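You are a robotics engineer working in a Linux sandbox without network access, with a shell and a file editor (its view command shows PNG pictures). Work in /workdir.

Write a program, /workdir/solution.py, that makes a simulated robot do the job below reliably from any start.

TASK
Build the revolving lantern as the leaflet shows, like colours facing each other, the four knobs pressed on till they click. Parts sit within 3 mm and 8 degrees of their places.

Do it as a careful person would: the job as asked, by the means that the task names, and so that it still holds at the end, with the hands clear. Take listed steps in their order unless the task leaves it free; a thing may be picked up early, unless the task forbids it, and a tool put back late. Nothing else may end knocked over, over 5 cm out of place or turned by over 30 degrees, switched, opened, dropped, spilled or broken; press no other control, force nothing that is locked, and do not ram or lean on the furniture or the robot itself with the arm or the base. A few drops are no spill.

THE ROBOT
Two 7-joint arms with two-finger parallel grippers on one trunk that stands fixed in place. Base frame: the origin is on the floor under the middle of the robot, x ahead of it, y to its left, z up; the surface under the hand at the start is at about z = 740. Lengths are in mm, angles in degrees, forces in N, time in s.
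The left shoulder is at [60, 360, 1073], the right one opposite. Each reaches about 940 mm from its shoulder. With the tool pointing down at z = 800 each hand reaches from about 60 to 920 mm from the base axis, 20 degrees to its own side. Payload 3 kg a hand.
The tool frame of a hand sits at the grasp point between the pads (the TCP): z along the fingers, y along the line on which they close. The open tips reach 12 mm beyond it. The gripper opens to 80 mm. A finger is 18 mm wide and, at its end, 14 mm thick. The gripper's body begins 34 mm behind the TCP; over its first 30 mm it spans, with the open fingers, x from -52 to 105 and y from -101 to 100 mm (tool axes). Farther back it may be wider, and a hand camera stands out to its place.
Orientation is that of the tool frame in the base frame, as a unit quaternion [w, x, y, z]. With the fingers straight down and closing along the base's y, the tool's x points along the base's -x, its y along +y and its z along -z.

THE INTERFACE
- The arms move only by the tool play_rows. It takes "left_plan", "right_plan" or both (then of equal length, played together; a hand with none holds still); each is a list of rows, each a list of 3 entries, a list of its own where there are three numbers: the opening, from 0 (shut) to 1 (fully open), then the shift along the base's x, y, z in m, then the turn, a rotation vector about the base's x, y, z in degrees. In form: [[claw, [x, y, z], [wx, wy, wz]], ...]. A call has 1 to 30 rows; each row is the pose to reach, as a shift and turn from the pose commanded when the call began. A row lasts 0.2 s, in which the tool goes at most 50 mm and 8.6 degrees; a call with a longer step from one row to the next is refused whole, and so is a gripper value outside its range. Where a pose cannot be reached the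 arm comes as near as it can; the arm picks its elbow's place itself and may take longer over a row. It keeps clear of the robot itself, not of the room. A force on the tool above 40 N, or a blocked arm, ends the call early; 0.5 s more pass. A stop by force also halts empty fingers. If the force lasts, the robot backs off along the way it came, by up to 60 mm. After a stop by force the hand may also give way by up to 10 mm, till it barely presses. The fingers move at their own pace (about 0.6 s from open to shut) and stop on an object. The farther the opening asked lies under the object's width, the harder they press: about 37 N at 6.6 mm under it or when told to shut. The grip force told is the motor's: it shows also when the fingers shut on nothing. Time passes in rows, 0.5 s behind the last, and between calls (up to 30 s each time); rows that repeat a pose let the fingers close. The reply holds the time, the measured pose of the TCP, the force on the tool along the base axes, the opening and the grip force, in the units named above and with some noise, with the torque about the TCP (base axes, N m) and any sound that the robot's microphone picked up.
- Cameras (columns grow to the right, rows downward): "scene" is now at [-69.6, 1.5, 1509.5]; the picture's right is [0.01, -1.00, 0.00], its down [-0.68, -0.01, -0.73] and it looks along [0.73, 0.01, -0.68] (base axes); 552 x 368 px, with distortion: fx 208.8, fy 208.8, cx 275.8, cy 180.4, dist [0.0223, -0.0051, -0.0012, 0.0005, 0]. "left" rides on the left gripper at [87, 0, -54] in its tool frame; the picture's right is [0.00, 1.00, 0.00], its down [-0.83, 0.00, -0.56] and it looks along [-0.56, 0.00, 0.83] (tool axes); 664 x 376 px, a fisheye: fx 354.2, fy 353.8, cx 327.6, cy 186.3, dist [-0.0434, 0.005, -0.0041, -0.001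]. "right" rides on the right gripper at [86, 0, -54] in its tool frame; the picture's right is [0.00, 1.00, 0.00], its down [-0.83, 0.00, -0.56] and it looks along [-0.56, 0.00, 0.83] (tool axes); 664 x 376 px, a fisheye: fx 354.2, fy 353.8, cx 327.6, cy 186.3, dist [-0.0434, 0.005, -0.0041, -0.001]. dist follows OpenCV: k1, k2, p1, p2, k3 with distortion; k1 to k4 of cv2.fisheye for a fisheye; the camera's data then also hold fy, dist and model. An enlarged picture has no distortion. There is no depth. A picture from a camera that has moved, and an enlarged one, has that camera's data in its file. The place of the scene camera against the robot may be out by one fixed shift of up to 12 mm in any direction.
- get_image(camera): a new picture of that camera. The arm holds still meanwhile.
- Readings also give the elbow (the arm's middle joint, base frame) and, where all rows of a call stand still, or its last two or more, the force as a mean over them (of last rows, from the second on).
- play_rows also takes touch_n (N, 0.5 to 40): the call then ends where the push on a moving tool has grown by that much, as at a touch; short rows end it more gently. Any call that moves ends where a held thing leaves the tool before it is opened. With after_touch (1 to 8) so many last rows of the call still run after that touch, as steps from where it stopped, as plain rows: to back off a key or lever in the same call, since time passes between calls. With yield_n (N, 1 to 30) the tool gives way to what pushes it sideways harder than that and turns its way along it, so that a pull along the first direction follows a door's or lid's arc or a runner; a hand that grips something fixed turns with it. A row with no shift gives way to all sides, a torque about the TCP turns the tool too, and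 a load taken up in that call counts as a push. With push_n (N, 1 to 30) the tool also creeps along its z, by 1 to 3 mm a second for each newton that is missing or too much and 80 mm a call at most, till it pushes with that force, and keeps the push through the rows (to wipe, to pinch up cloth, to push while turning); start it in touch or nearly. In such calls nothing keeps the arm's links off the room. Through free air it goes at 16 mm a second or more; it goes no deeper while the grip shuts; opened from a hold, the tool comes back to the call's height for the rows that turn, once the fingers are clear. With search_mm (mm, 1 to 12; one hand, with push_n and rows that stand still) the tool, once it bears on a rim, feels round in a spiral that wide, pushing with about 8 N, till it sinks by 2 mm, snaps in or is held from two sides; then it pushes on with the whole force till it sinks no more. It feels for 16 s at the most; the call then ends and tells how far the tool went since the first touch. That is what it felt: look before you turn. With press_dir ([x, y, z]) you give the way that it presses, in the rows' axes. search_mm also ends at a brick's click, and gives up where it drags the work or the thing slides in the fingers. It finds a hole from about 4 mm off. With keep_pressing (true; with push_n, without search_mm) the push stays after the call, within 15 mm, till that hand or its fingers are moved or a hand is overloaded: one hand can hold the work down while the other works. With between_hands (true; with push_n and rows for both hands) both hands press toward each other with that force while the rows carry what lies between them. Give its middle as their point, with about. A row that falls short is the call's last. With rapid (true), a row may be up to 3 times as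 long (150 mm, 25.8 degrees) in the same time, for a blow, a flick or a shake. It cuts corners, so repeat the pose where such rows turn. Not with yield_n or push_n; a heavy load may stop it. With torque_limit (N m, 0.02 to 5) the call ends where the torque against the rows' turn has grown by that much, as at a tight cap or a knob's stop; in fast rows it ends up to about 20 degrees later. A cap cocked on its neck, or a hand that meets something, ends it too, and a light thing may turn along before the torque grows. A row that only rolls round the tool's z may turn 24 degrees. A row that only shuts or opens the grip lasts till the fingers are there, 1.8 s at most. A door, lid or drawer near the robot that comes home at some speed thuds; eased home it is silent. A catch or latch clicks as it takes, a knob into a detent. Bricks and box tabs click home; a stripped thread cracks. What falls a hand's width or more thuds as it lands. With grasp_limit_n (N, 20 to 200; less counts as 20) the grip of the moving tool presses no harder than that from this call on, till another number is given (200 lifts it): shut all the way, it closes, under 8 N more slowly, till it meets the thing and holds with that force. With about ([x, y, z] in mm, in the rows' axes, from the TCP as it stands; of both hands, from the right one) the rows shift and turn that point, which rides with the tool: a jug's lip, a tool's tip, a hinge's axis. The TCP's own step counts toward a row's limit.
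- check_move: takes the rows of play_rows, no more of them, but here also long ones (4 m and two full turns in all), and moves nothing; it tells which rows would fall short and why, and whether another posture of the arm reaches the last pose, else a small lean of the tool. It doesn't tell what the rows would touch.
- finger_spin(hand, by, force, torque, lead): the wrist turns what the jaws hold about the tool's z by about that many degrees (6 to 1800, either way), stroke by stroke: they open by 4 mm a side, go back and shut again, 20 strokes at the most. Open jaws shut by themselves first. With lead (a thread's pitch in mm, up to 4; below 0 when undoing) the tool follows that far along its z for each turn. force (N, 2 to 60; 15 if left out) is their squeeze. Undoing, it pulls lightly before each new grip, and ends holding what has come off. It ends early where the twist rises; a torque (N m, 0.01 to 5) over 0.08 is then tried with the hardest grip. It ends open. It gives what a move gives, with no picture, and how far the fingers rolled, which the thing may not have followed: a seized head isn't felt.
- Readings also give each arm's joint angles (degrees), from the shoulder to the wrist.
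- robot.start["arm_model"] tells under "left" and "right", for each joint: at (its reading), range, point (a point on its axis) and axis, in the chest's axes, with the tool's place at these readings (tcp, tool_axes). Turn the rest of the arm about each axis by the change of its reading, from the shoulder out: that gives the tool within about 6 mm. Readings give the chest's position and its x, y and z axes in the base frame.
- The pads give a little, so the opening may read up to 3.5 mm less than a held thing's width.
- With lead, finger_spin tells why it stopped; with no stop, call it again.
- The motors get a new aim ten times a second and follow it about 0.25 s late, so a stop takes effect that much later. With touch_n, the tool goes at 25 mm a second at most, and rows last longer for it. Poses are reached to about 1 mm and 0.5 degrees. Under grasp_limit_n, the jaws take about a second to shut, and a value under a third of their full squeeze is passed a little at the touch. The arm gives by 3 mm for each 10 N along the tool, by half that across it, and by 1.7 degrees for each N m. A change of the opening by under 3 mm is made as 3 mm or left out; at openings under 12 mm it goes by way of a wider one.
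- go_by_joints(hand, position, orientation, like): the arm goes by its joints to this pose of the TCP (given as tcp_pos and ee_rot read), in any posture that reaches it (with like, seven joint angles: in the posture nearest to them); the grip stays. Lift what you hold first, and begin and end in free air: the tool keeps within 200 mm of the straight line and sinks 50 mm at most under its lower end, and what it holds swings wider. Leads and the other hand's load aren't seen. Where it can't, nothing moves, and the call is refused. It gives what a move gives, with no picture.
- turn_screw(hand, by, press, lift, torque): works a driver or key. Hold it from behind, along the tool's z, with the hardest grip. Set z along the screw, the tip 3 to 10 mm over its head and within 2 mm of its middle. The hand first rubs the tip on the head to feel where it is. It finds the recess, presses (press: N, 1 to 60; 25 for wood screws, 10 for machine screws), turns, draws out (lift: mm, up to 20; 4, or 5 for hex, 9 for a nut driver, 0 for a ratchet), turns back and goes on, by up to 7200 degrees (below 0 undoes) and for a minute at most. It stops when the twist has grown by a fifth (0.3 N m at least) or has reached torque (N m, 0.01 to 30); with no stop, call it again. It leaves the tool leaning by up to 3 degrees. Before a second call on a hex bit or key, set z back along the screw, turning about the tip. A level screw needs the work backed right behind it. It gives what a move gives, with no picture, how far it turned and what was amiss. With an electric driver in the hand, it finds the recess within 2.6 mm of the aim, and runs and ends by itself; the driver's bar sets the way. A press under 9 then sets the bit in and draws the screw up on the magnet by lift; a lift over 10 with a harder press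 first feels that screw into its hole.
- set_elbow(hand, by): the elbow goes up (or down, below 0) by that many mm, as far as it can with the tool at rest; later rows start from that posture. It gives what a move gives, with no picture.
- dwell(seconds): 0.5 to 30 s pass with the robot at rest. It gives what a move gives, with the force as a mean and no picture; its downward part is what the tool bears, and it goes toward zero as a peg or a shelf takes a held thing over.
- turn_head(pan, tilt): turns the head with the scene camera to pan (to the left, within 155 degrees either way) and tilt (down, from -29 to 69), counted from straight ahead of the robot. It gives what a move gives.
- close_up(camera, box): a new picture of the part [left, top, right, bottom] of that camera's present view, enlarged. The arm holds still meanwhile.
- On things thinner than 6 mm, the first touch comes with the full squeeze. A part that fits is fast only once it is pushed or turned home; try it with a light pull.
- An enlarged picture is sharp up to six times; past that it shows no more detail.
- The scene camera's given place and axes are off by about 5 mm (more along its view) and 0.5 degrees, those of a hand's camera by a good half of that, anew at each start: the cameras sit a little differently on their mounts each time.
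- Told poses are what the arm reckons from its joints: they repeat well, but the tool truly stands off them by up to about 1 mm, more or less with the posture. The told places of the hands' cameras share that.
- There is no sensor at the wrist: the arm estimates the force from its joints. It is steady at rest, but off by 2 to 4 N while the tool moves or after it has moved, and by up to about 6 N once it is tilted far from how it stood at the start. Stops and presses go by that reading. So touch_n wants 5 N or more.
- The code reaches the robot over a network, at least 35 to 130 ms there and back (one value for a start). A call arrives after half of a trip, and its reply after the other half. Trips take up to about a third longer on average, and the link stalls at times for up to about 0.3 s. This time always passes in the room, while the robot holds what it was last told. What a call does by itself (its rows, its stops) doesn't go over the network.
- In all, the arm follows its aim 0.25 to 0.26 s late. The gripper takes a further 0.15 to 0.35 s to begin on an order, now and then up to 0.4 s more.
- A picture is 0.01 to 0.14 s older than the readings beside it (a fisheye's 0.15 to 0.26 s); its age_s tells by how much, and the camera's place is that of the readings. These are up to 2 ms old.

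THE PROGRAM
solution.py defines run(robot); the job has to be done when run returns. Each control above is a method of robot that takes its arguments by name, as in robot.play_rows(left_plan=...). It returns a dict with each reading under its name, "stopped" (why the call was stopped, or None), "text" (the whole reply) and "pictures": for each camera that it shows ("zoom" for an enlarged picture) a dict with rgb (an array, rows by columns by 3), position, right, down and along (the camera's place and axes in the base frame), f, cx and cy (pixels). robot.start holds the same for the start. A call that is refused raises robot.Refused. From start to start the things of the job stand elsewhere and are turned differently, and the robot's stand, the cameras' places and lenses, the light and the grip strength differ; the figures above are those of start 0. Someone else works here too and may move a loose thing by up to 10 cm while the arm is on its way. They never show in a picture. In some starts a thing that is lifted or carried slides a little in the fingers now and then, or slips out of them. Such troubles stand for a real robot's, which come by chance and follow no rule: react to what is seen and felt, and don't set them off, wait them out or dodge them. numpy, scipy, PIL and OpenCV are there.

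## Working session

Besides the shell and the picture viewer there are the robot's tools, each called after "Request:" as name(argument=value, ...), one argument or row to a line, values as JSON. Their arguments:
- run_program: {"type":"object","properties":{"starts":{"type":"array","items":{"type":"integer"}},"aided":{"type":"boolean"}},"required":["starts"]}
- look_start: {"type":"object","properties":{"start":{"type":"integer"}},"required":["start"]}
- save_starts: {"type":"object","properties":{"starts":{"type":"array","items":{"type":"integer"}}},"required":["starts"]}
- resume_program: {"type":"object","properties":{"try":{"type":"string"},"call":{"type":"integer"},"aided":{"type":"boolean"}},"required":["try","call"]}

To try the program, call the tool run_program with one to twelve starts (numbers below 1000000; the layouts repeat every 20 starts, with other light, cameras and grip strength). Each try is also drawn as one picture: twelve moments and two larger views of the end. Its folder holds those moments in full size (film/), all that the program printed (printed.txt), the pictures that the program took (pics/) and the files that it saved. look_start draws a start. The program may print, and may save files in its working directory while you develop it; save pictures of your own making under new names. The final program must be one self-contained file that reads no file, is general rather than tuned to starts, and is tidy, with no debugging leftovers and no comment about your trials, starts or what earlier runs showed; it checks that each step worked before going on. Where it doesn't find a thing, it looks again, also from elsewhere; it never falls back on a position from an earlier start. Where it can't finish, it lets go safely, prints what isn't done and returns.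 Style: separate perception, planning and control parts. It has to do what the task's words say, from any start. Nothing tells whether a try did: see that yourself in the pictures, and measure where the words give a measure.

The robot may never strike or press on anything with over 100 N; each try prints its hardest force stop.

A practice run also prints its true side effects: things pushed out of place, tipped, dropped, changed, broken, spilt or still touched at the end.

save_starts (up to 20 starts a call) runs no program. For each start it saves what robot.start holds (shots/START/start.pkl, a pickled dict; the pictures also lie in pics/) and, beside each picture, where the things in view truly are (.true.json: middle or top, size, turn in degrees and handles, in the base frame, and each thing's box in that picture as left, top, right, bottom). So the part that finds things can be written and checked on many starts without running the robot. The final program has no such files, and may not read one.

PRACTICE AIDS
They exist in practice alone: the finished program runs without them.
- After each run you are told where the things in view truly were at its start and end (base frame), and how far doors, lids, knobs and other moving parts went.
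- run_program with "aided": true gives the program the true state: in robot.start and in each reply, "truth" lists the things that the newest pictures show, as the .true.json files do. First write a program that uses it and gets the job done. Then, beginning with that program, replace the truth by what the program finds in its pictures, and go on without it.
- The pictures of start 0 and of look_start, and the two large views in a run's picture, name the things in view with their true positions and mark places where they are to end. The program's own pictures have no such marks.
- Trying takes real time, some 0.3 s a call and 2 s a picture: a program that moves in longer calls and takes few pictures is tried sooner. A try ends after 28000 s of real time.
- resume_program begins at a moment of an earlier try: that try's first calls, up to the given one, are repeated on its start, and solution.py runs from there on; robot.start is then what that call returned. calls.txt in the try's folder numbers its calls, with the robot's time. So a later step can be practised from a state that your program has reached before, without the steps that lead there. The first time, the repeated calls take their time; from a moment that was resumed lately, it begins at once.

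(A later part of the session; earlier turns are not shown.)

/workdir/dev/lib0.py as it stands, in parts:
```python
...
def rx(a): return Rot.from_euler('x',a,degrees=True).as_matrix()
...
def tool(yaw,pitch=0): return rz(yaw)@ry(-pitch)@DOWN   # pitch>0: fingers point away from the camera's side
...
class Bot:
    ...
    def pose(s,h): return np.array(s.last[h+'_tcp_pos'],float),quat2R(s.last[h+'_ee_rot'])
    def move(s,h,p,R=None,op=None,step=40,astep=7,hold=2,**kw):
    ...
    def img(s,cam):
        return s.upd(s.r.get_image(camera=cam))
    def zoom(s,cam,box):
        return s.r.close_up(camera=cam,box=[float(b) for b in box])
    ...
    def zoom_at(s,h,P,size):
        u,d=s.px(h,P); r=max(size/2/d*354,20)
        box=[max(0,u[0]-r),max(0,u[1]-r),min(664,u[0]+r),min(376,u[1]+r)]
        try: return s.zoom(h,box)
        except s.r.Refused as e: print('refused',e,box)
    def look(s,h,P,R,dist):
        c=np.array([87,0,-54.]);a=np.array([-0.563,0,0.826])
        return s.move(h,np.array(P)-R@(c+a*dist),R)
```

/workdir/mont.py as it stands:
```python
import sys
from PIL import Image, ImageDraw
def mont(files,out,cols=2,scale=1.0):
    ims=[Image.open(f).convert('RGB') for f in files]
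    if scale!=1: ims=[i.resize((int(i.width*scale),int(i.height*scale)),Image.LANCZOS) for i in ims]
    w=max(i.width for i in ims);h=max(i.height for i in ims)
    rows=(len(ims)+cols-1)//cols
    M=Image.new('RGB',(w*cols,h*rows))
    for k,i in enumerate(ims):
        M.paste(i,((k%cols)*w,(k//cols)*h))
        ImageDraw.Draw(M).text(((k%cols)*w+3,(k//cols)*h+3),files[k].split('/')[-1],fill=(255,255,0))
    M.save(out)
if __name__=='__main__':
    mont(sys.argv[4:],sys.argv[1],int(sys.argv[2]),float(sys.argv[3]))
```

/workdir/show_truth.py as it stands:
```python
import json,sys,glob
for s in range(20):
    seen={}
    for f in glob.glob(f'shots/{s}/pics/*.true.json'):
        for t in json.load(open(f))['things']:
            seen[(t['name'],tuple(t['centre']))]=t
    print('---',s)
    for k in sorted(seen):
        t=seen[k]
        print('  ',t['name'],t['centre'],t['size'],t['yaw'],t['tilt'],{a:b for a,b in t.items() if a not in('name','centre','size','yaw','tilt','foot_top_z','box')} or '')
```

View /tmp/m1.png

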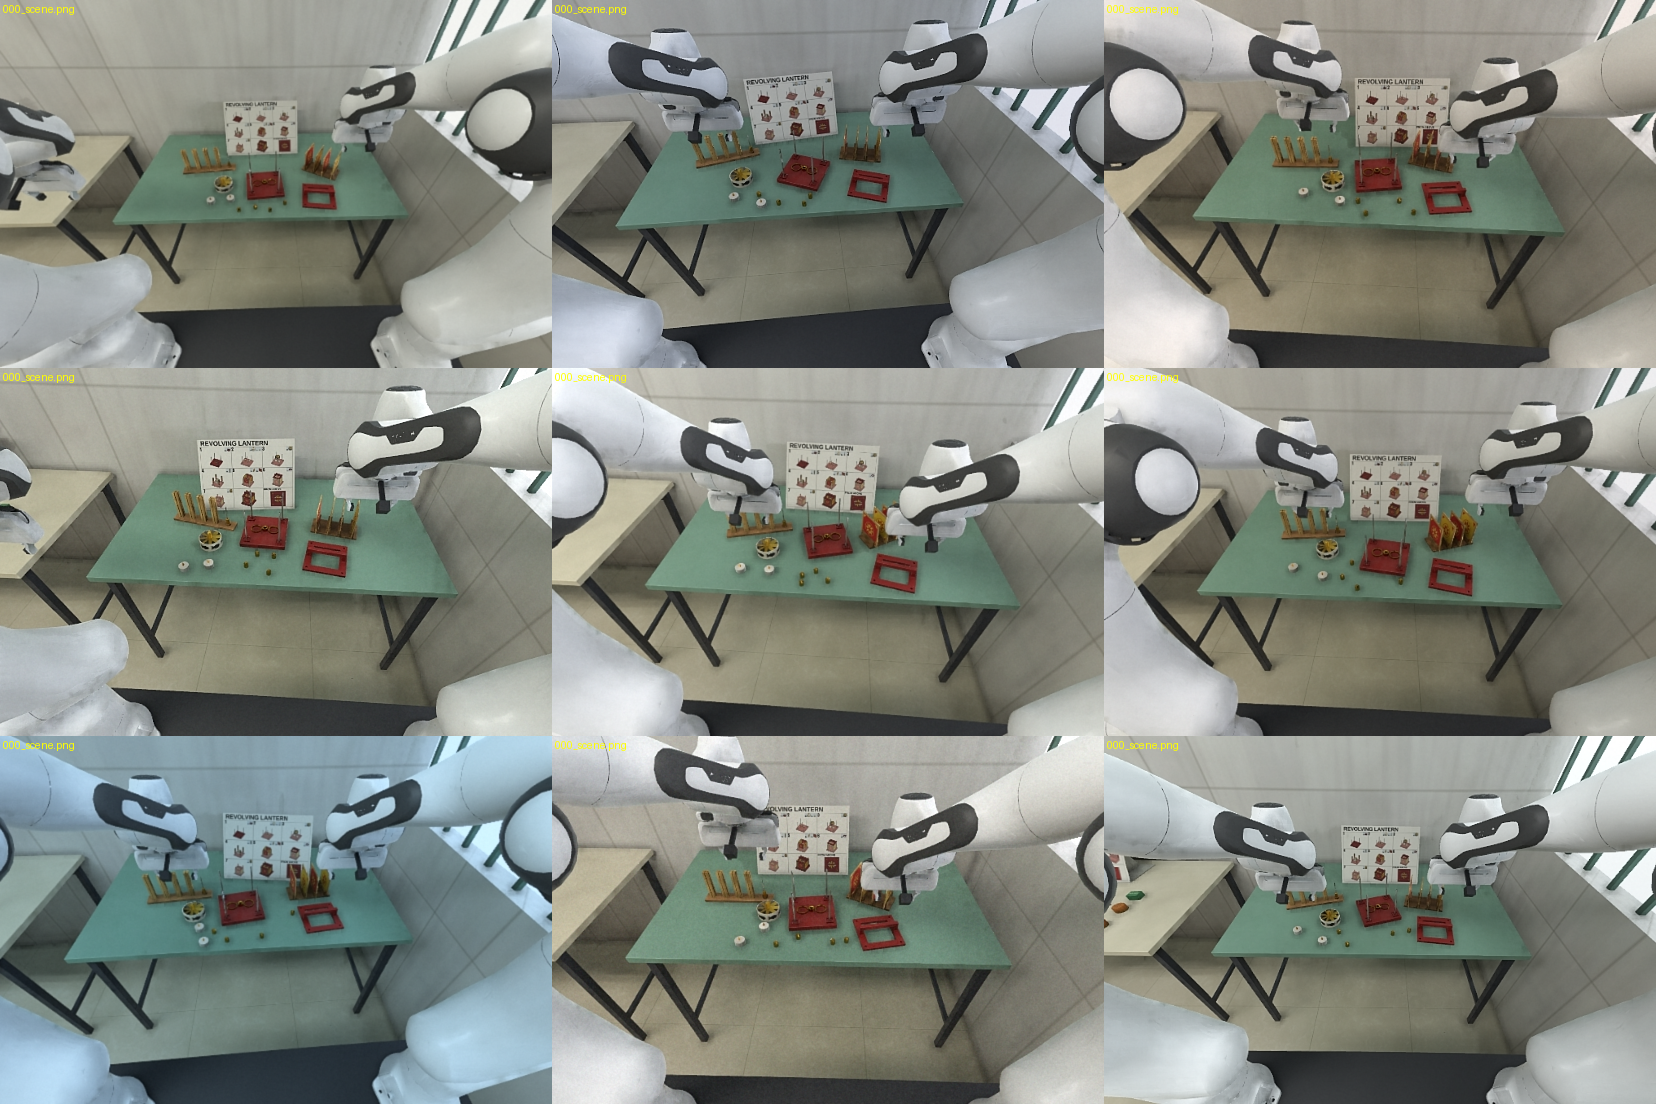

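```bash
cd /workdir; rm -f /tmp/m1.png /tmp/m2.png; P=runs/003_start0/pics; cat $P/003_zoom.json; python3 - <<'E'
from PIL import Image
P='runs/003_start0/pics/'
a=Image.open(P+'003_zoom.png').rotate(180); b=Image.open(P+'006_zoom.png').rotate(180)
print(a.size,b.size)
M=Image.new('RGB',(a.width+b.width,max(a.height,b.height)));M.paste(a,(0,0));M.paste(b,(a.width,0));M.save('/tmp/m1.png')
E
```

```text
{"position": [619.7, -18.9, 1037.8], "right": [0.0037, 1.0, 0.004], "down": [0.1859, -0.0046, 0.9825], "along": [0.9826, -0.0029, -0.186], "f": 671.0, "cx": 325.7, "cy": 322.2, "age_s": 0.171}(664, 664) (664, 664)
```

View /tmp/m1.png

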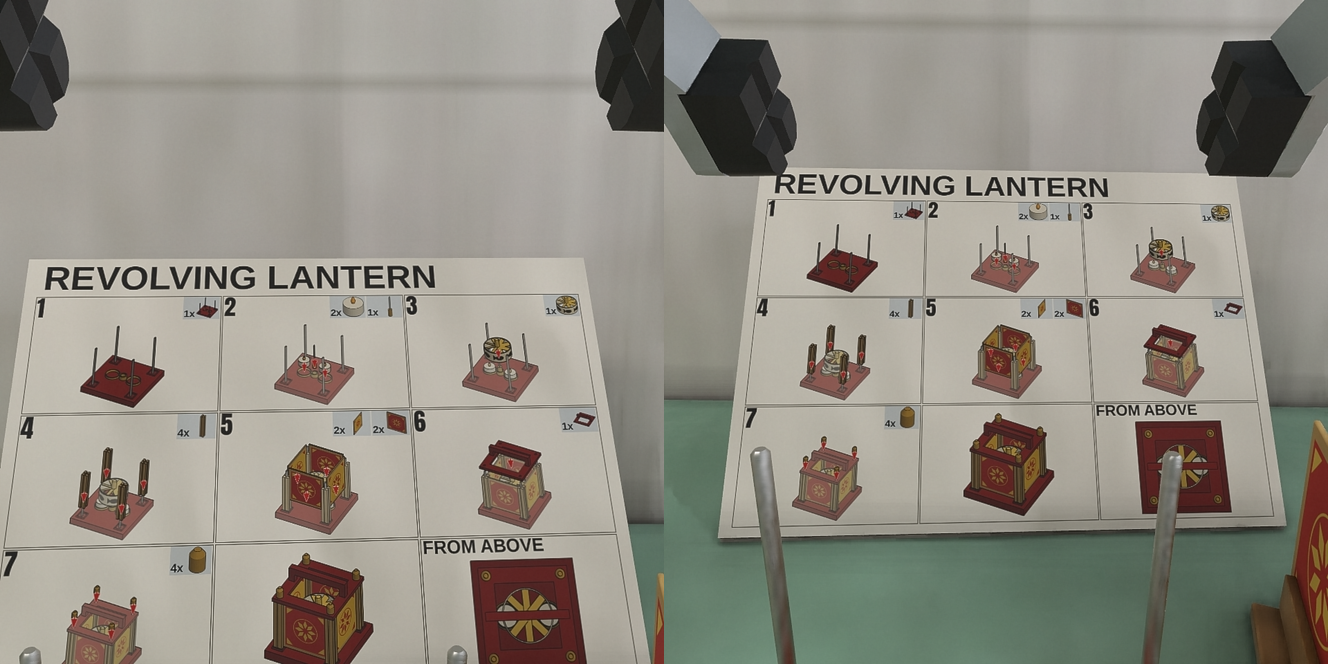

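```bash
cd /workdir; P=runs/003_start0/pics; python3 mont.py /tmp/m1.png 3 0.75 $P/0{13,14,15,17,19,22,25,26,27}_zoom.png
```

```text
(no output)
```

View /tmp/m1.png

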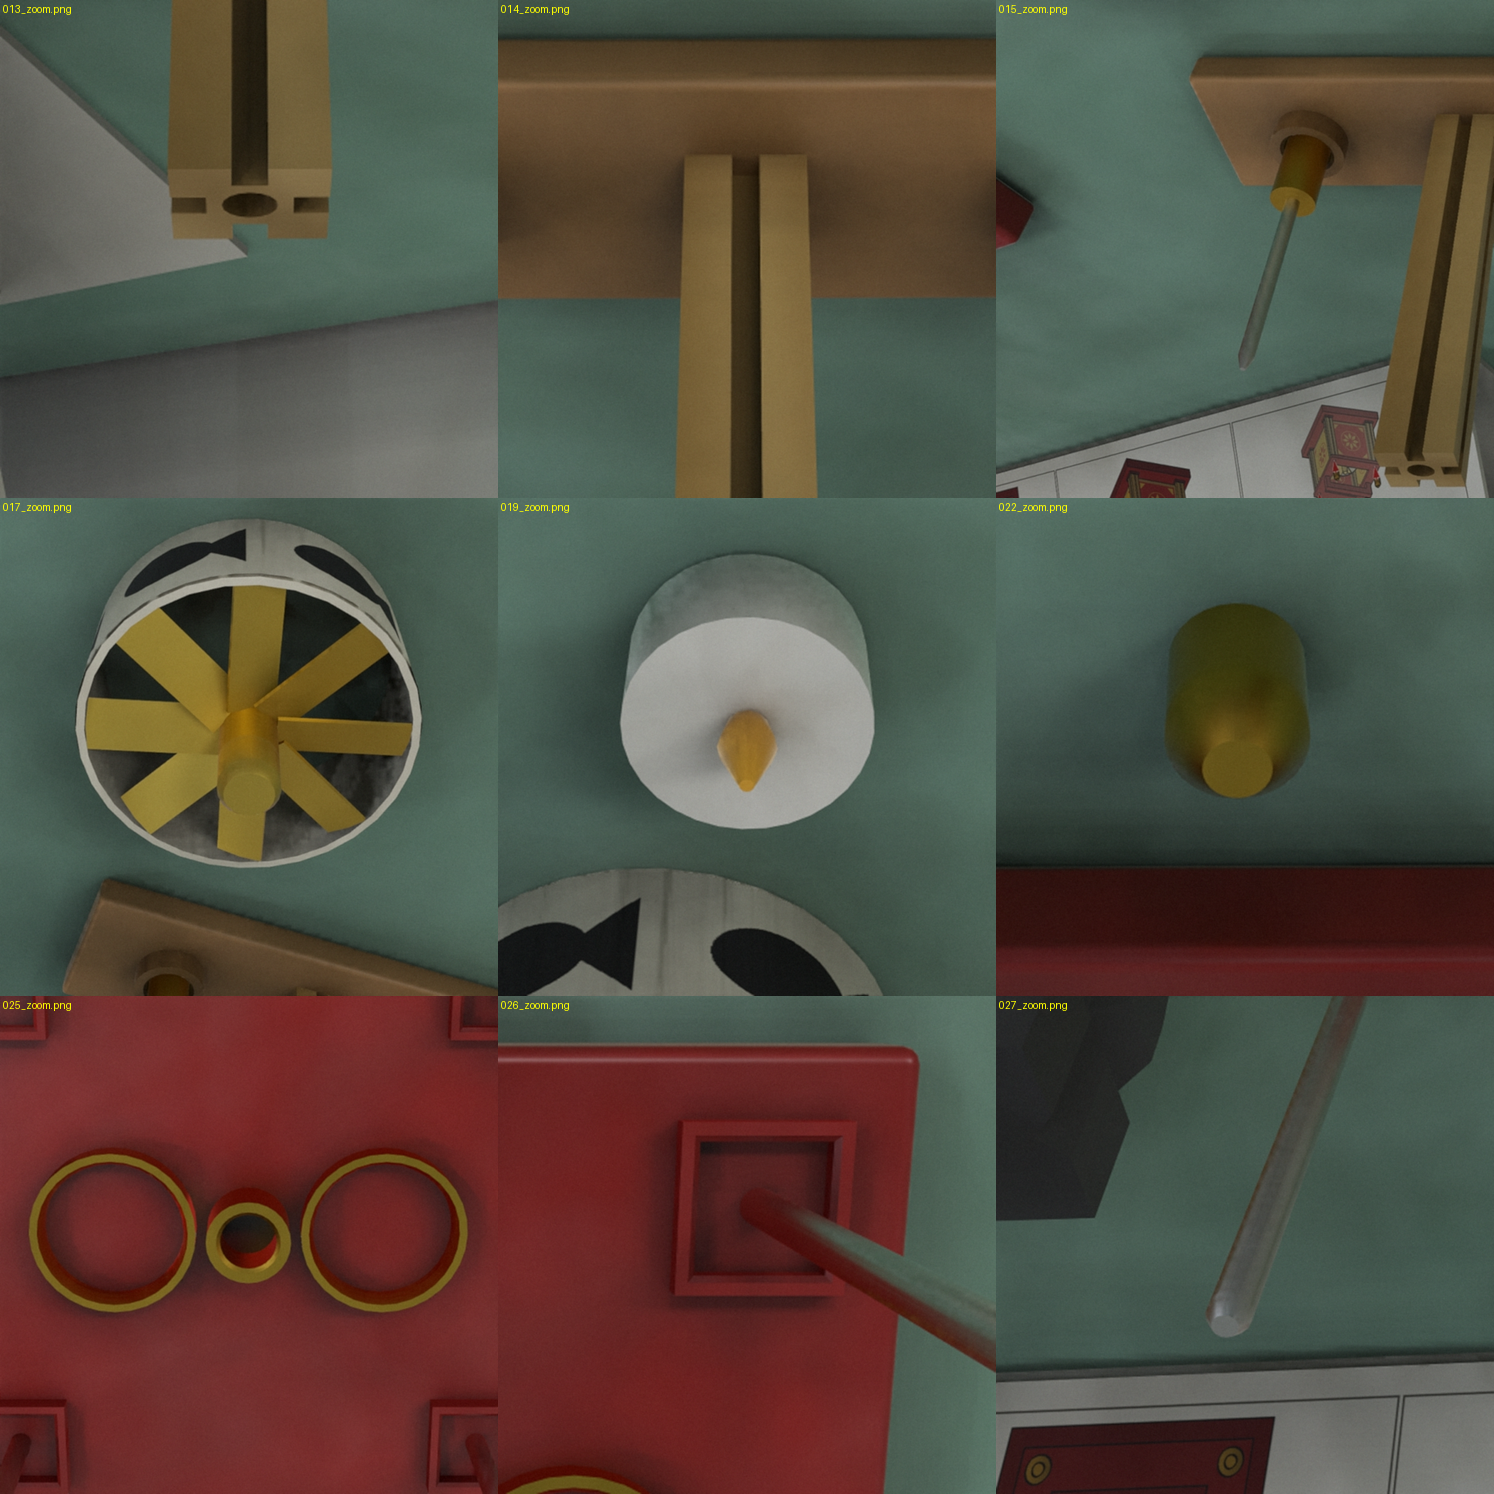

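```bash
cd /workdir
cat > dev/e2.py <<'E'
def run(robot):
    b=Bot(robot)
    # right hand seen by left camera
    T=np.array([520,-130,1000.])
    b.move('right',T,tool(0,0))
    b.move('left',[500,350,1050],tool(0,0))
    b.move('left',[500,300,1050],tool(-60,30))
    b.look('left',T+[0,0,70],tool(-90,55.7),420)
    b.img('left')
    b.zoom_at('left',T+[0,0,70],300)
    b.move('right',T,tool(90,0))
    b.zoom_at('left',T+[0,0,70],300)
    b.move('right',T,tool(90,0),op=0.25,hold=6)
    b.zoom_at('left',T+[0,0,20],120)
    b.move('right',T,tool(180,0))
    b.zoom_at('left',T+[0,0,20],120)
    b.move('right',T,tool(90,0))
    b.move('right',T,tool(0,0))
    b.move('right',T,tool(-80,0))
    b.zoom_at('left',T+[0,0,70],300)
    b.move('right',T,tool(0,0))
    b.move('right',T+[0,0,70],rx(45)@tool(0,0))
    b.move('right',T+[0,0,70],rx(90)@tool(0,0))
    b.zoom_at('left',T+[0,-30,70],300)
E
cat dev/lib0.py dev/e2.py > solution.py
```

```text
(no output)
```

Request:
run_program(
  starts=[0],
)

```text
start 0: the program ran to its end; ended at 38 s after 20 calls; force stops 0; side effects: none; picture: runs/004_start0/film.png
truly, at the start (base frame, mm): lantern base middle [743.0, 8.0, 824.0], turned -90.0 degrees; lantern post middle [916.0, 427.0, 814.0], turned -112.0 degrees; lantern panel middle [869.0, -161.0, 808.0], turned -20.0 degrees; lantern post middle [896.0, 377.0, 814.0], turned -112.0 degrees; lantern panel middle [852.0, -209.0, 808.0], turned -20.0 degrees; lantern post middle [876.0, 327.0, 814.0], turned -112.0 degrees; lantern panel middle [837.0, -251.0, 808.0], turned -20.0 degrees; lantern post middle [856.0, 277.0, 814.0], turned -112.0 degrees; lantern panel middle [819.0, -300.0, 808.0], turned -20.0 degrees; tea light middle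 [636.0, 271.0, 757.0], turned -93.0 degrees; tea light middle [686.0, 369.0, 757.0], turned -106.0 degrees; lantern spindle middle [836.0, 227.0, 798.0], turned -112.0 degrees; shadow wheel middle [721.0, 254.0, 771.0], turned -94.0 degrees; lantern top middle [649.0, -246.0, 762.0], turned -106.0 degrees; lantern knob middle [554.0, 84.0, 751.0], turned -127.0 degrees; lantern knob middle [624.0, 14.0, 751.0], turned -101.0 degrees
truly, at the end (base frame, mm): lantern base middle [743.0, 8.0, 824.0], turned -90.0 degrees; lantern post middle [916.0, 427.0, 814.0], turned -112.0 degrees; lantern panel middle [869.0, -161.0, 808.0], turned -20.0 degrees; lantern post middle [896.0, 377.0, 814.0], turned -112.0 degrees; lantern panel middle [852.0, -209.0, 808.0], turned -20.0 degrees; lantern post middle [876.0, 327.0, 814.0], turned -112.0 degrees; lantern panel middle [837.0, -251.0, 808.0], turned -20.0 degrees; lantern post middle [856.0, 277.0, 814.0], turned -112.0 degrees; lantern panel middle [819.0, -300.0, 808.0], turned -20.0 degrees; tea light middle [636.0, 271.0, 757.0], turned -93.0 degrees; tea light middle [686.0, 369.0, 757.0], turned -106.0 degrees; lantern spindle middle [836.0, 227.0, 798.0], turned -112.0 degrees; shadow wheel middle [721.0, 254.0, 771.0], turned -94.0 degrees; lantern top middle [649.0, -246.0, 762.0], turned -106.0 degrees; lantern knob middle [554.0, 84.0, 751.0], turned -127.0 degrees; lantern knob middle [624.0, 14.0, 751.0], turned -101.0 degrees
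right -> [ 520. -130. 1000.] err [ 0.4  0.  -0.5] [-0.11 -0.23  0.11] q [12.2, -0.7, 14.4, 130.7, 0.0, 49.8, 26.5] F [-0.8, 0.7, 1.0] None []
left -> [ 500  350 1050] err [-0.5 -0.6  0. ] [ 0.   -0.11 -0.11] q [-22.1, -18.6, 22.5, 140.4, 8.3, 57.1, -5.3] F [-0.6, -0.9, -0.2] None []
left -> [ 500  300 1050] err [ 0.4  0.4 -0.5] [-0.07  0.07  0.1 ] q [-0.5, -22.2, 2.0, 150.1, 40.1, 42.9, -86.3] F [-1.3, -1.9, -0.2] None []
left -> [ 520.    196.21 1111.6 ] err [-0.2   0.09  0.3 ] [-0.04  0.07 -0.04] q [10.3, -12.3, -7.5, 135.0, 59.9, 69.4, -116.3] F [0.2, -1.5, -1.2] None []
right -> [ 520. -130. 1000.] err [ 0.1 -0.3  0.5] [-0.   -0.16  0.  ] q [12.9, -0.8, 13.6, 130.6, 0.1, 50.1, -63.5] F [1.1, 0.8, 0.0] None []
right -> [ 520. -130. 1000.] err [-0.1  0.6 -0.7] [-0.08 -0.08  0.  ] q [12.9, -0.6, 13.7, 130.6, 0.1, 50.0, -63.3] F [1.2, 1.0, 0.4] None []
right -> [ 520. -130. 1000.] err [-0.2 -0.3  0.4] [-0.23 -0.23  0.  ] q [13.6, -0.8, 13.0, 130.7, -0.2, 50.0, -153.3] F [0.9, 0.9, 0.3] None []
right -> [ 520. -130. 1000.] err [ 0.1  0.  -0.3] [ 0.    0.16 -0.08] q [12.9, -0.6, 13.6, 130.5, 0.2, 50.2, -63.5] F [0.3, 1.7, 1.0] None []
right -> [ 520. -130. 1000.] err [-0.1  0.4  0.4] [-0.34 -0.11  0.11] q [12.5, -0.7, 14.2, 130.4, -0.3, 50.3, 26.8] F [0.1, -0.1, 0.5] None []
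right -> [ 520. -130. 1000.] err [ 0.4 -0.7  0. ] [ 0.18 -0.15 -0.1 ] q [11.8, -0.8, 14.6, 130.8, 0.5, 49.7, 106.2] F [0.4, 1.9, 0.3] None []
right -> [ 520. -130. 1000.] err [-0.1  0.4  0.1] [ 0.   -0.34  0.  ] q [12.6, -0.8, 14.0, 130.8, 0.1, 49.8, 26.5] F [-0.2, 0.4, 0.0] None []
right -> [ 520. -130. 1070.] err [-0.2  0.4  0.8] [-0.08  0.04 -0.11] q [12.4, -9.0, 3.0, 135.2, 56.4, 55.5, -18.9] F [3.3, 1.7, -0.1] None []
right -> [ 520. -130. 1070.] err [ 0.4 -0.4 -0.8] [ 0.   -0.08  0.24] q [8.9, 3.3, -5.8, 137.6, 92.4, 88.4, -51.0] F [5.0, 2.5, -2.5] None []
```

```bash
cd /workdir; cat > dev/rect.py <<'E'
import numpy as np, cv2, json
def load(f):
    d=json.load(open(f.replace('.png','.json'))); d['rgb']=cv2.imread(f)[:,:,::-1].copy()
    for k in('position','right','down','along'): d[k]=np.array(d[k],float)
    return d
def proj(d,P):
    v=(np.asarray(P,float)-d['position'])@np.array([d['right'],d['down'],d['along']]).T
    return np.stack([d['cx']+d['f']*v[...,0]/v[...,2],d['cy']+d['f']*v[...,1]/v[...,2]],-1)
def rect(d,O,U,V,ur,vr,s=2,grid=20):
    u=np.arange(ur[0],ur[1],1/s);v=np.arange(vr[1],vr[0],-1/s)
    P=np.array(O,float)+u[None,:,None]*np.array(U,float)+v[:,None,None]*np.array(V,float)
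    q=proj(d,P).astype(np.float32)
    im=cv2.remap(d['rgb'][:,:,::-1],q[...,0],q[...,1],cv2.INTER_LINEAR)
    o=im.copy()
    for a in range(int(np.ceil(ur[0]/grid))*grid,int(ur[1]),grid):
        x=int(round((a-ur[0])*s)); cv2.line(o,(x,0),(x,o.shape[0]),(255,0,255),1); cv2.putText(im,str(a),(x+1,10),0,0.35,(0,255,255),1);cv2.putText(o,str(a),(x+1,10),0,0.35,(0,255,255),1)
    for a in range(int(np.ceil(vr[0]/grid))*grid,int(vr[1]),grid):
        y=int(round((vr[1]-a)*s)); cv2.line(o,(0,y),(o.shape[1],y),(255,0,255),1); cv2.putText(im,str(a),(1,y-1),0,0.35,(0,255,255),1);cv2.putText(o,str(a),(1,y-1),0,0.35,(0,255,255),1)
    return cv2.addWeighted(im,0.65,o,0.35,0)
def tile(ims,cols,out):
    h=max(i.shape[0] for i in ims);w=max(i.shape[1] for i in ims);rows=(len(ims)+cols-1)//cols
    M=np.zeros((rows*h,cols*w,3),np.uint8)
    for k,i in enumerate(ims): M[k//cols*h:k//cols*h+i.shape[0],k%cols*w:k%cols*w+i.shape[1]]=i
    cv2.imwrite(out,M)
E
ls runs/004_start0/pics/*zoom.png; python3 - <<'E'
import sys,glob; sys.path.insert(0,'dev')
from rect import *
F=sorted(glob.glob('runs/004_start0/pics/*zoom.png'))
T=np.array([520,-130,1000.])
ims=[rect(load(F[0]),T,[-1,0,0],[0,0,1],(-120,130),(-30,220)),
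rect(load(F[1]),T,[-1,0,0],[0,0,1],(-125,125),(-30,220)),
rect(load(F[2]),T,[-1,0,0],[0,0,1],(-50,50),(-25,75),5,10),
rect(load(F[3]),T,[-1,0,0],[0,0,1],(-50,50),(-25,75),5,10),
rect(load(F[4]),T,[-1,0,0],[0,0,1],(-125,125),(-30,220)),
rect(load(F[5]),T+[0,-50,70],[-1,0,0],[0,0,1],(-120,130),(-125,125))]
tile(ims,3,'/tmp/m1.png')
E
```

```text
runs/004_start0/pics/007_zoom.png
runs/004_start0/pics/010_zoom.png
runs/004_start0/pics/012_zoom.png
runs/004_start0/pics/015_zoom.png
runs/004_start0/pics/020_zoom.png
runs/004_start0/pics/025_zoom.png
```

View /tmp/m1.png

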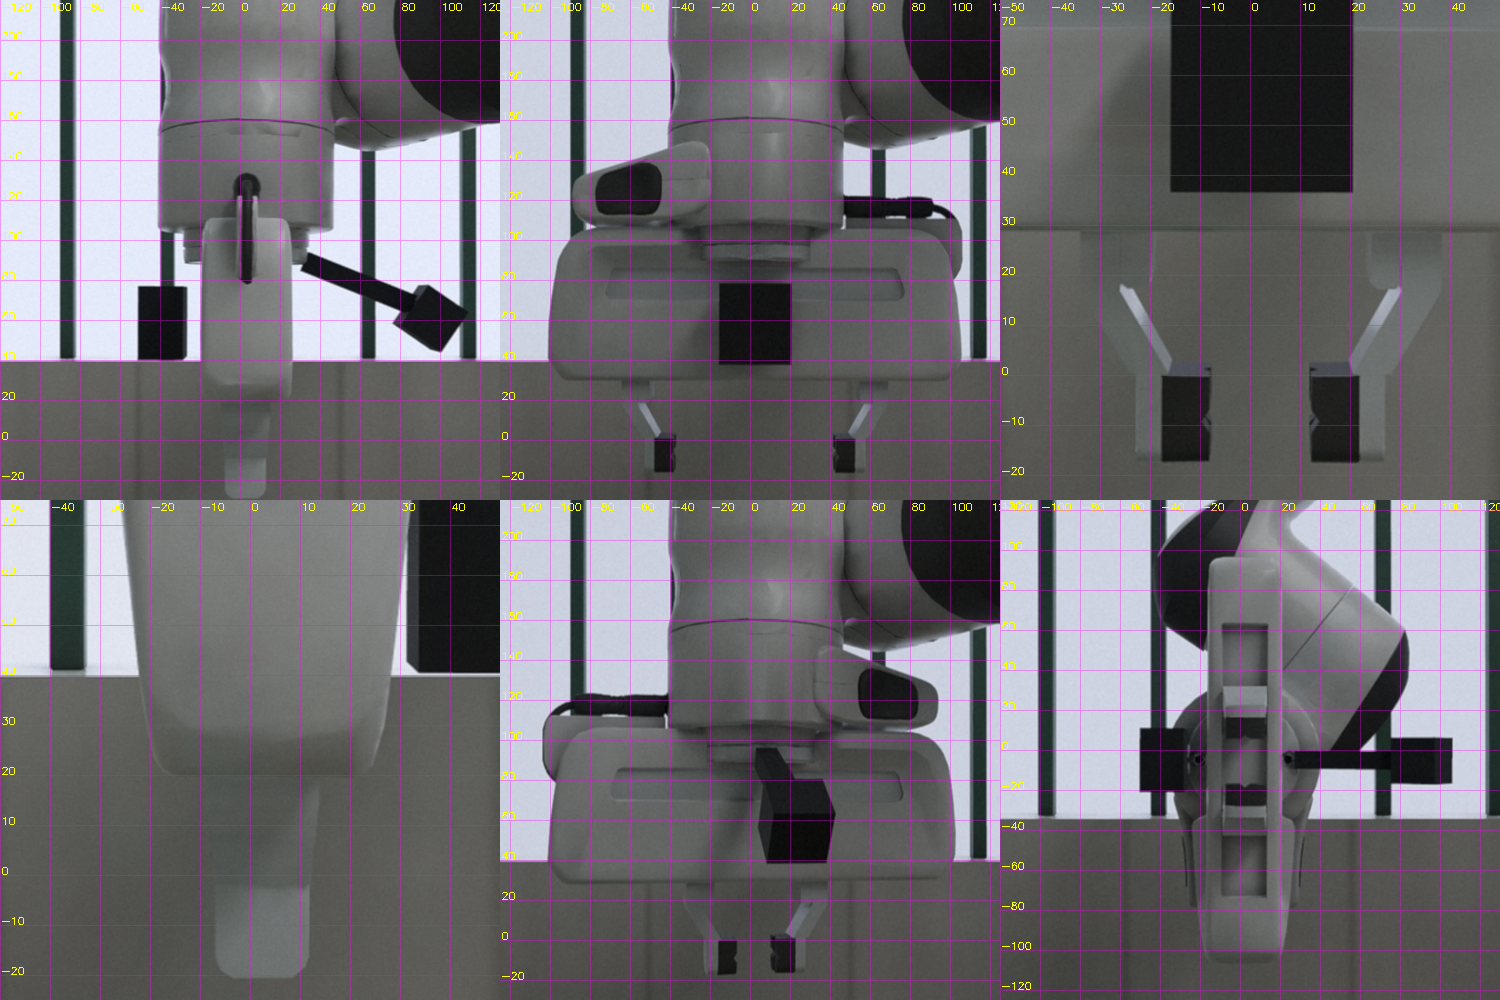

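```bash
cd /workdir
cat > dev/e3.py <<'E'
def run(robot):
    b=Bot(robot)
    B=np.array([743,8,790.])
    b.move('right',[480,-400,1060],tool(0,0))
    b.move('left',[600,300,1060],tool(0,0))
    for yaw,pit,d in [(-90,10,400),(-45,15,380),(0,15,380),(0,-10,330),(40,10,380)]:
        b.look('left',B+[0,0,20],tool(yaw,pit),d); b.zoom_at('left',B+[0,0,20],300)
    b.look('left',B,tool(0,40),330); b.zoom_at('left',B+[0,0,30],260); b.zoom_at('left',[743,8,765],120); b.zoom_at('left',[678,73,765],50); b.zoom_at('left',[678,73,900],30)
    b.move('left',[560,200,1000],tool(0,30))
    b.look('left',[624,14,751],tool(-20,25),230); b.zoom_at('left',[624,14,751],40)
    b.move('left',[560,200,1000],tool(0,30))
    b.look('left',[636,271,757],tool(0,25),230); b.zoom_at('left',[636,271,757],60)
    b.look('left',[721,254,771],tool(0,30),300); b.zoom_at('left',[721,254,771],110)
    b.move('left',[640,254,950],tool(0,10))
    b.look('left',[721,254,771],tool(0,-15),250); b.zoom_at('left',[721,254,771],110)
    b.look('left',[836,227,800],tool(0,30),300); b.zoom_at('left',[836,227,800],115)
    b.look('left',[876,327,815],tool(-22,40),330); b.zoom_at('left',[876,327,815],300);b.zoom_at('left',[876,327,815],150)
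    b.look('left',[876,327,815],tool(-22,-5),330); b.zoom_at('left',[876,327,815],300);b.zoom_at('left',[876,327,876],50)
    b.move('left',[500,400,1060],tool(0,0))
    T=np.array([649,-246,760.])
    for yaw,pit,d in [(-16,-25,300),(-16,25,350),(74,20,350)]:
        b.look('right',T,tool(yaw,pit),d); b.zoom_at('right',T,230)
    T=np.array([845,-230,800.])
    b.move('right',[600,-300,1060],tool(0,0))
    for yaw,pit,d in [(-20,-5,350),(-20,35,380),(40,20,400)]:
        b.look('right',T,tool(yaw,pit),d); b.zoom_at('right',T,250)
    b.move('right',[560,-200,1060],tool(0,0))
    # pull at the near right rod
    rod=np.array([743-65,8-65,0.])
    b.move('right',rod+[0,0,960],tool(20,25),op=0.4)
    b.move('right',rod+[0,0,890])
    r=b.move('right',rod+[0,0,890],op=0,hold=8,grasp_limit_n=20); print(r['right_grip_width'],r['right_gripper_force'])
    for k in range(1,8):
        r=b.move('right',rod+[-10*k,-10*k,890],step=3,touch_n=15)
        if r['stopped']: break
    b.move('right',b.pose('right')[0],op=0.4,hold=6)
    b.move('right',b.pose('right')[0]+[0,0,100])
    b.move('right',[500,-300,1050],tool(0,0))
    b.img('scene')
E
cat dev/lib0.py dev/e3.py > solution.py
```

```text
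(no output)
```

Request:
run_program(
  starts=[0],
)

```text
start 0: the program ran to its end; ended at 94 s after 65 calls; force stops 0; side effects: none; picture: runs/005_start0/film.png
truly, at the start (base frame, mm): lantern base middle [743.0, 8.0, 824.0], turned -90.0 degrees; lantern post middle [916.0, 427.0, 814.0], turned -112.0 degrees; lantern panel middle [869.0, -161.0, 808.0], turned -20.0 degrees; lantern post middle [896.0, 377.0, 814.0], turned -112.0 degrees; lantern panel middle [852.0, -209.0, 808.0], turned -20.0 degrees; lantern post middle [876.0, 327.0, 814.0], turned -112.0 degrees; lantern panel middle [837.0, -251.0, 808.0], turned -20.0 degrees; lantern post middle [856.0, 277.0, 814.0], turned -112.0 degrees; lantern panel middle [819.0, -300.0, 808.0], turned -20.0 degrees; tea light middle [636.0, 271.0, 757.0], turned -93.0 degrees; tea light middle [686.0, 369.0, 757.0], turned -106.0 degrees; lantern spindle middle [836.0, 227.0, 798.0], turned -112.0 degrees; shadow wheel middle [721.0, 254.0, 771.0], turned -94.0 degrees; lantern top middle [649.0, -246.0, 762.0], turned -106.0 degrees; lantern knob middle [554.0, 84.0, 751.0], turned -127.0 degrees; lantern knob middle [624.0, 14.0, 751.0], turned -101.0 degrees
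truly, at the end (base frame, mm): lantern base middle [672.0, -60.0, 824.0], turned -89.0 degrees; lantern post middle [916.0, 427.0, 814.0], turned -112.0 degrees; lantern panel middle [869.0, -161.0, 808.0], turned -20.0 degrees; lantern post middle [896.0, 377.0, 814.0], turned -112.0 degrees; lantern panel middle [852.0, -209.0, 808.0], turned -20.0 degrees; lantern post middle [876.0, 327.0, 814.0], turned -112.0 degrees; lantern panel middle [837.0, -251.0, 808.0], turned -20.0 degrees; lantern post middle [856.0, 277.0, 814.0], turned -112.0 degrees; lantern panel middle [819.0, -300.0, 808.0], turned -20.0 degrees; tea light middle [636.0, 271.0, 757.0], turned -93.0 degrees; tea light middle [686.0, 369.0, 757.0], turned -106.0 degrees; lantern spindle middle [836.0, 227.0, 798.0], turned -112.0 degrees; shadow wheel middle [721.0, 254.0, 771.0], turned -94.0 degrees; lantern top middle [650.0, -248.0, 762.0], turned -106.0 degrees; lantern knob middle [554.0, 84.0, 751.0], turned -127.0 degrees; lantern knob middle [572.0, 5.0, 751.0], turned -110.0 degrees
18.8, 32.0, 67.1, -16.4] F [0.2, 1.9, -0.7] None []
right -> [ 761.23 -199.51 1043.8 ] err [-0.13 -0.49 -0.8 ] [ 0.07  0.11 -0.06] q [47.4, 52.6, -62.1, 66.1, 46.0, 89.7, 13.2] F [0.7, 1.3, 0.4] None []
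right -> [ 607.22 -143.45  940.07] err [-0.12  0.05  0.13] [0.02 0.04 0.44] q [103.0, 52.4, -74.2, 130.2, 58.9, 21.3, 11.5] F [0.9, 1.2, 0.6] None []
right -> [ 673.1  -374.24 1012.46] err [-0.1  -0.36 -0.26] [-0.09 -0.12 -0.25] q [56.6, 19.3, -63.6, 118.7, 45.2, 46.0, -73.7] F [2.0, 2.7, -0.6] None []
right -> [ 560 -200 1060] err [0.1 0.5 0.5] [ 0.   -0.23  0.  ] q [108.9, 30.8, -99.7, 122.2, 33.3, 67.2, -6.5] F [0.5, 0.5, 1.2] None []
right -> [678. -57. 960.] err [ 0.  -0.9  0. ] [ 0.17  0.17 -0.14] q [79.4, 39.2, -57.0, 109.8, 55.3, 31.1, -28.2] F [1.2, 1.8, 0.1] None []
right -> [678. -57. 890.] err [0.4 0.4 0.5] [ 0.02  0.   -0.11] q [73.7, 44.7, -48.7, 108.4, 63.7, 25.9, -34.0] F [1.0, 1.9, -0.4] None []
right -> [678. -57. 890.] err [-0.4  0.1 -0.7] [-0.22 -0.04 -0.05] q [73.8, 44.8, -48.7, 108.5, 63.7, 25.6, -33.9] F [1.5, -0.5, -0.8] None []
6.1 18.5
right -> [668. -67. 890.] err [ 0.6  0.  -0.3] [-0.02 -0.    0.11] q [74.4, 42.9, -48.7, 111.3, 64.1, 24.4, -35.4] F [1.6, 2.5, -1.8] None []
right -> [658. -77. 890.] err [-0.1  0.5  0. ] [ 0.06 -0.22 -0.12] q [75.0, 40.8, -48.5, 114.3, 64.9, 22.7, -37.3] F [2.1, 2.6, -0.5] None []
right -> [648. -87. 890.] err [ 0.2 -0.3  0.2] [-0.04  0.22  0.01] q [76.2, 39.3, -49.4, 116.9, 66.4, 22.1, -39.5] F [1.8, 2.0, -0.9] None []
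right -> [638. -97. 890.] err [-0.2 -0.2  0.1] [-0.01 -0.11  0.11] q [76.6, 37.3, -49.3, 119.6, 67.2, 20.6, -41.4] F [2.2, 2.0, 0.3] None []
right -> [ 628. -107.  890.] err [ 0.2 -0.4  0.1] [0. 0. 0.] q [77.0, 35.3, -49.2, 122.1, 67.8, 19.3, -43.1] F [1.6, 1.8, -1.1] None []
right -> [ 618. -117.  890.] err [-0.1  0.9  0.2] [ 0.02  0.   -0.11] q [77.5, 33.3, -49.2, 124.6, 68.4, 17.9, -44.6] F [1.3, 2.1, -0.4] None []
right -> [ 608. -127.  890.] err [-0.4 -0.3  0.4] [0. 0. 0.] q [77.7, 31.2, -49.1, 127.2, 69.1, 16.5, -46.6] F [2.0, 3.6, -0.4] None []
right -> [ 607.6 -127.3  890.4] err [ 0.  -0.1  0. ] [-0.04  0.11  0.11] q [78.4, 31.6, -49.9, 127.1, 69.9, 17.0, -47.0] F [1.5, 2.4, -1.0] None []
right -> [ 607.6 -127.4  990.4] err [ 0.  -0.6 -0.5] [ 0.15 -0.09 -0.09] q [98.0, 23.8, -73.5, 129.9, 48.4, 24.5, -30.3] F [1.0, 2.8, 0.5] None []
right -> [ 500 -300 1050] err [-0.1  0.5  0. ] [ 0.   -0.11  0.23] q [121.3, 35.5, -119.1, 137.9, 33.8, 65.4, -18.8] F [-0.2, 0.8, 0.1] None []
```

```bash
cd /workdir
ls runs/005_start0/pics/*zoom.png | xargs -n1 basename | tr '\n' ' '; python3 - <<'E'
import sys,glob; sys.path.insert(0,'dev')
from rect import *
F=sorted(glob.glob('runs/005_start0/pics/*zoom.png'))
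D=[load(f) for f in F]
def side(d,O,ur,vr,s,g):
    a=np.array(O,float)-d['position'];a[2]=0;a/=np.linalg.norm(a);U=[a[1],-a[0],0]
    return rect(d,O,U,[0,0,1],ur,vr,s,g)
ims=[side(D[6],[743,8,740],(-62,62),(-30,70),4,10),
side(D[9],[624,14,740],(-20,20),(-7,33),10,5),
side(D[10],[636,271,740],(-25,25),(-10,40),8,5),
side(D[11],[721,254,740],(-50,50),(-25,75),4,10),
side(D[13],[836,227,740],(-50,50),(5,110),4,10),
rect(D[17],[876,327,876],[-.375,-.927,0],[.927,-.375,0],(-20,20),(-20,20),10,5)]
tile(ims,3,'/tmp/m1.png')
ims=[cv2.resize(D[k]['rgb'][:,:,::-1],(440,440),interpolation=cv2.INTER_AREA) for k in (7,8,19,21,22,23)]
tile(ims,3,'/tmp/m2.png')
E
```

```text
005_zoom.png 007_zoom.png 009_zoom.png 012_zoom.png 014_zoom.png 017_zoom.png 018_zoom.png 019_zoom.png 020_zoom.png 023_zoom.png 027_zoom.png 029_zoom.png 033_zoom.png 035_zoom.png 038_zoom.png 039_zoom.png 041_zoom.png 042_zoom.png 046_zoom.png 049_zoom.png 051_zoom.png 055_zoom.png 057_zoom.png 060_zoom.png 
```

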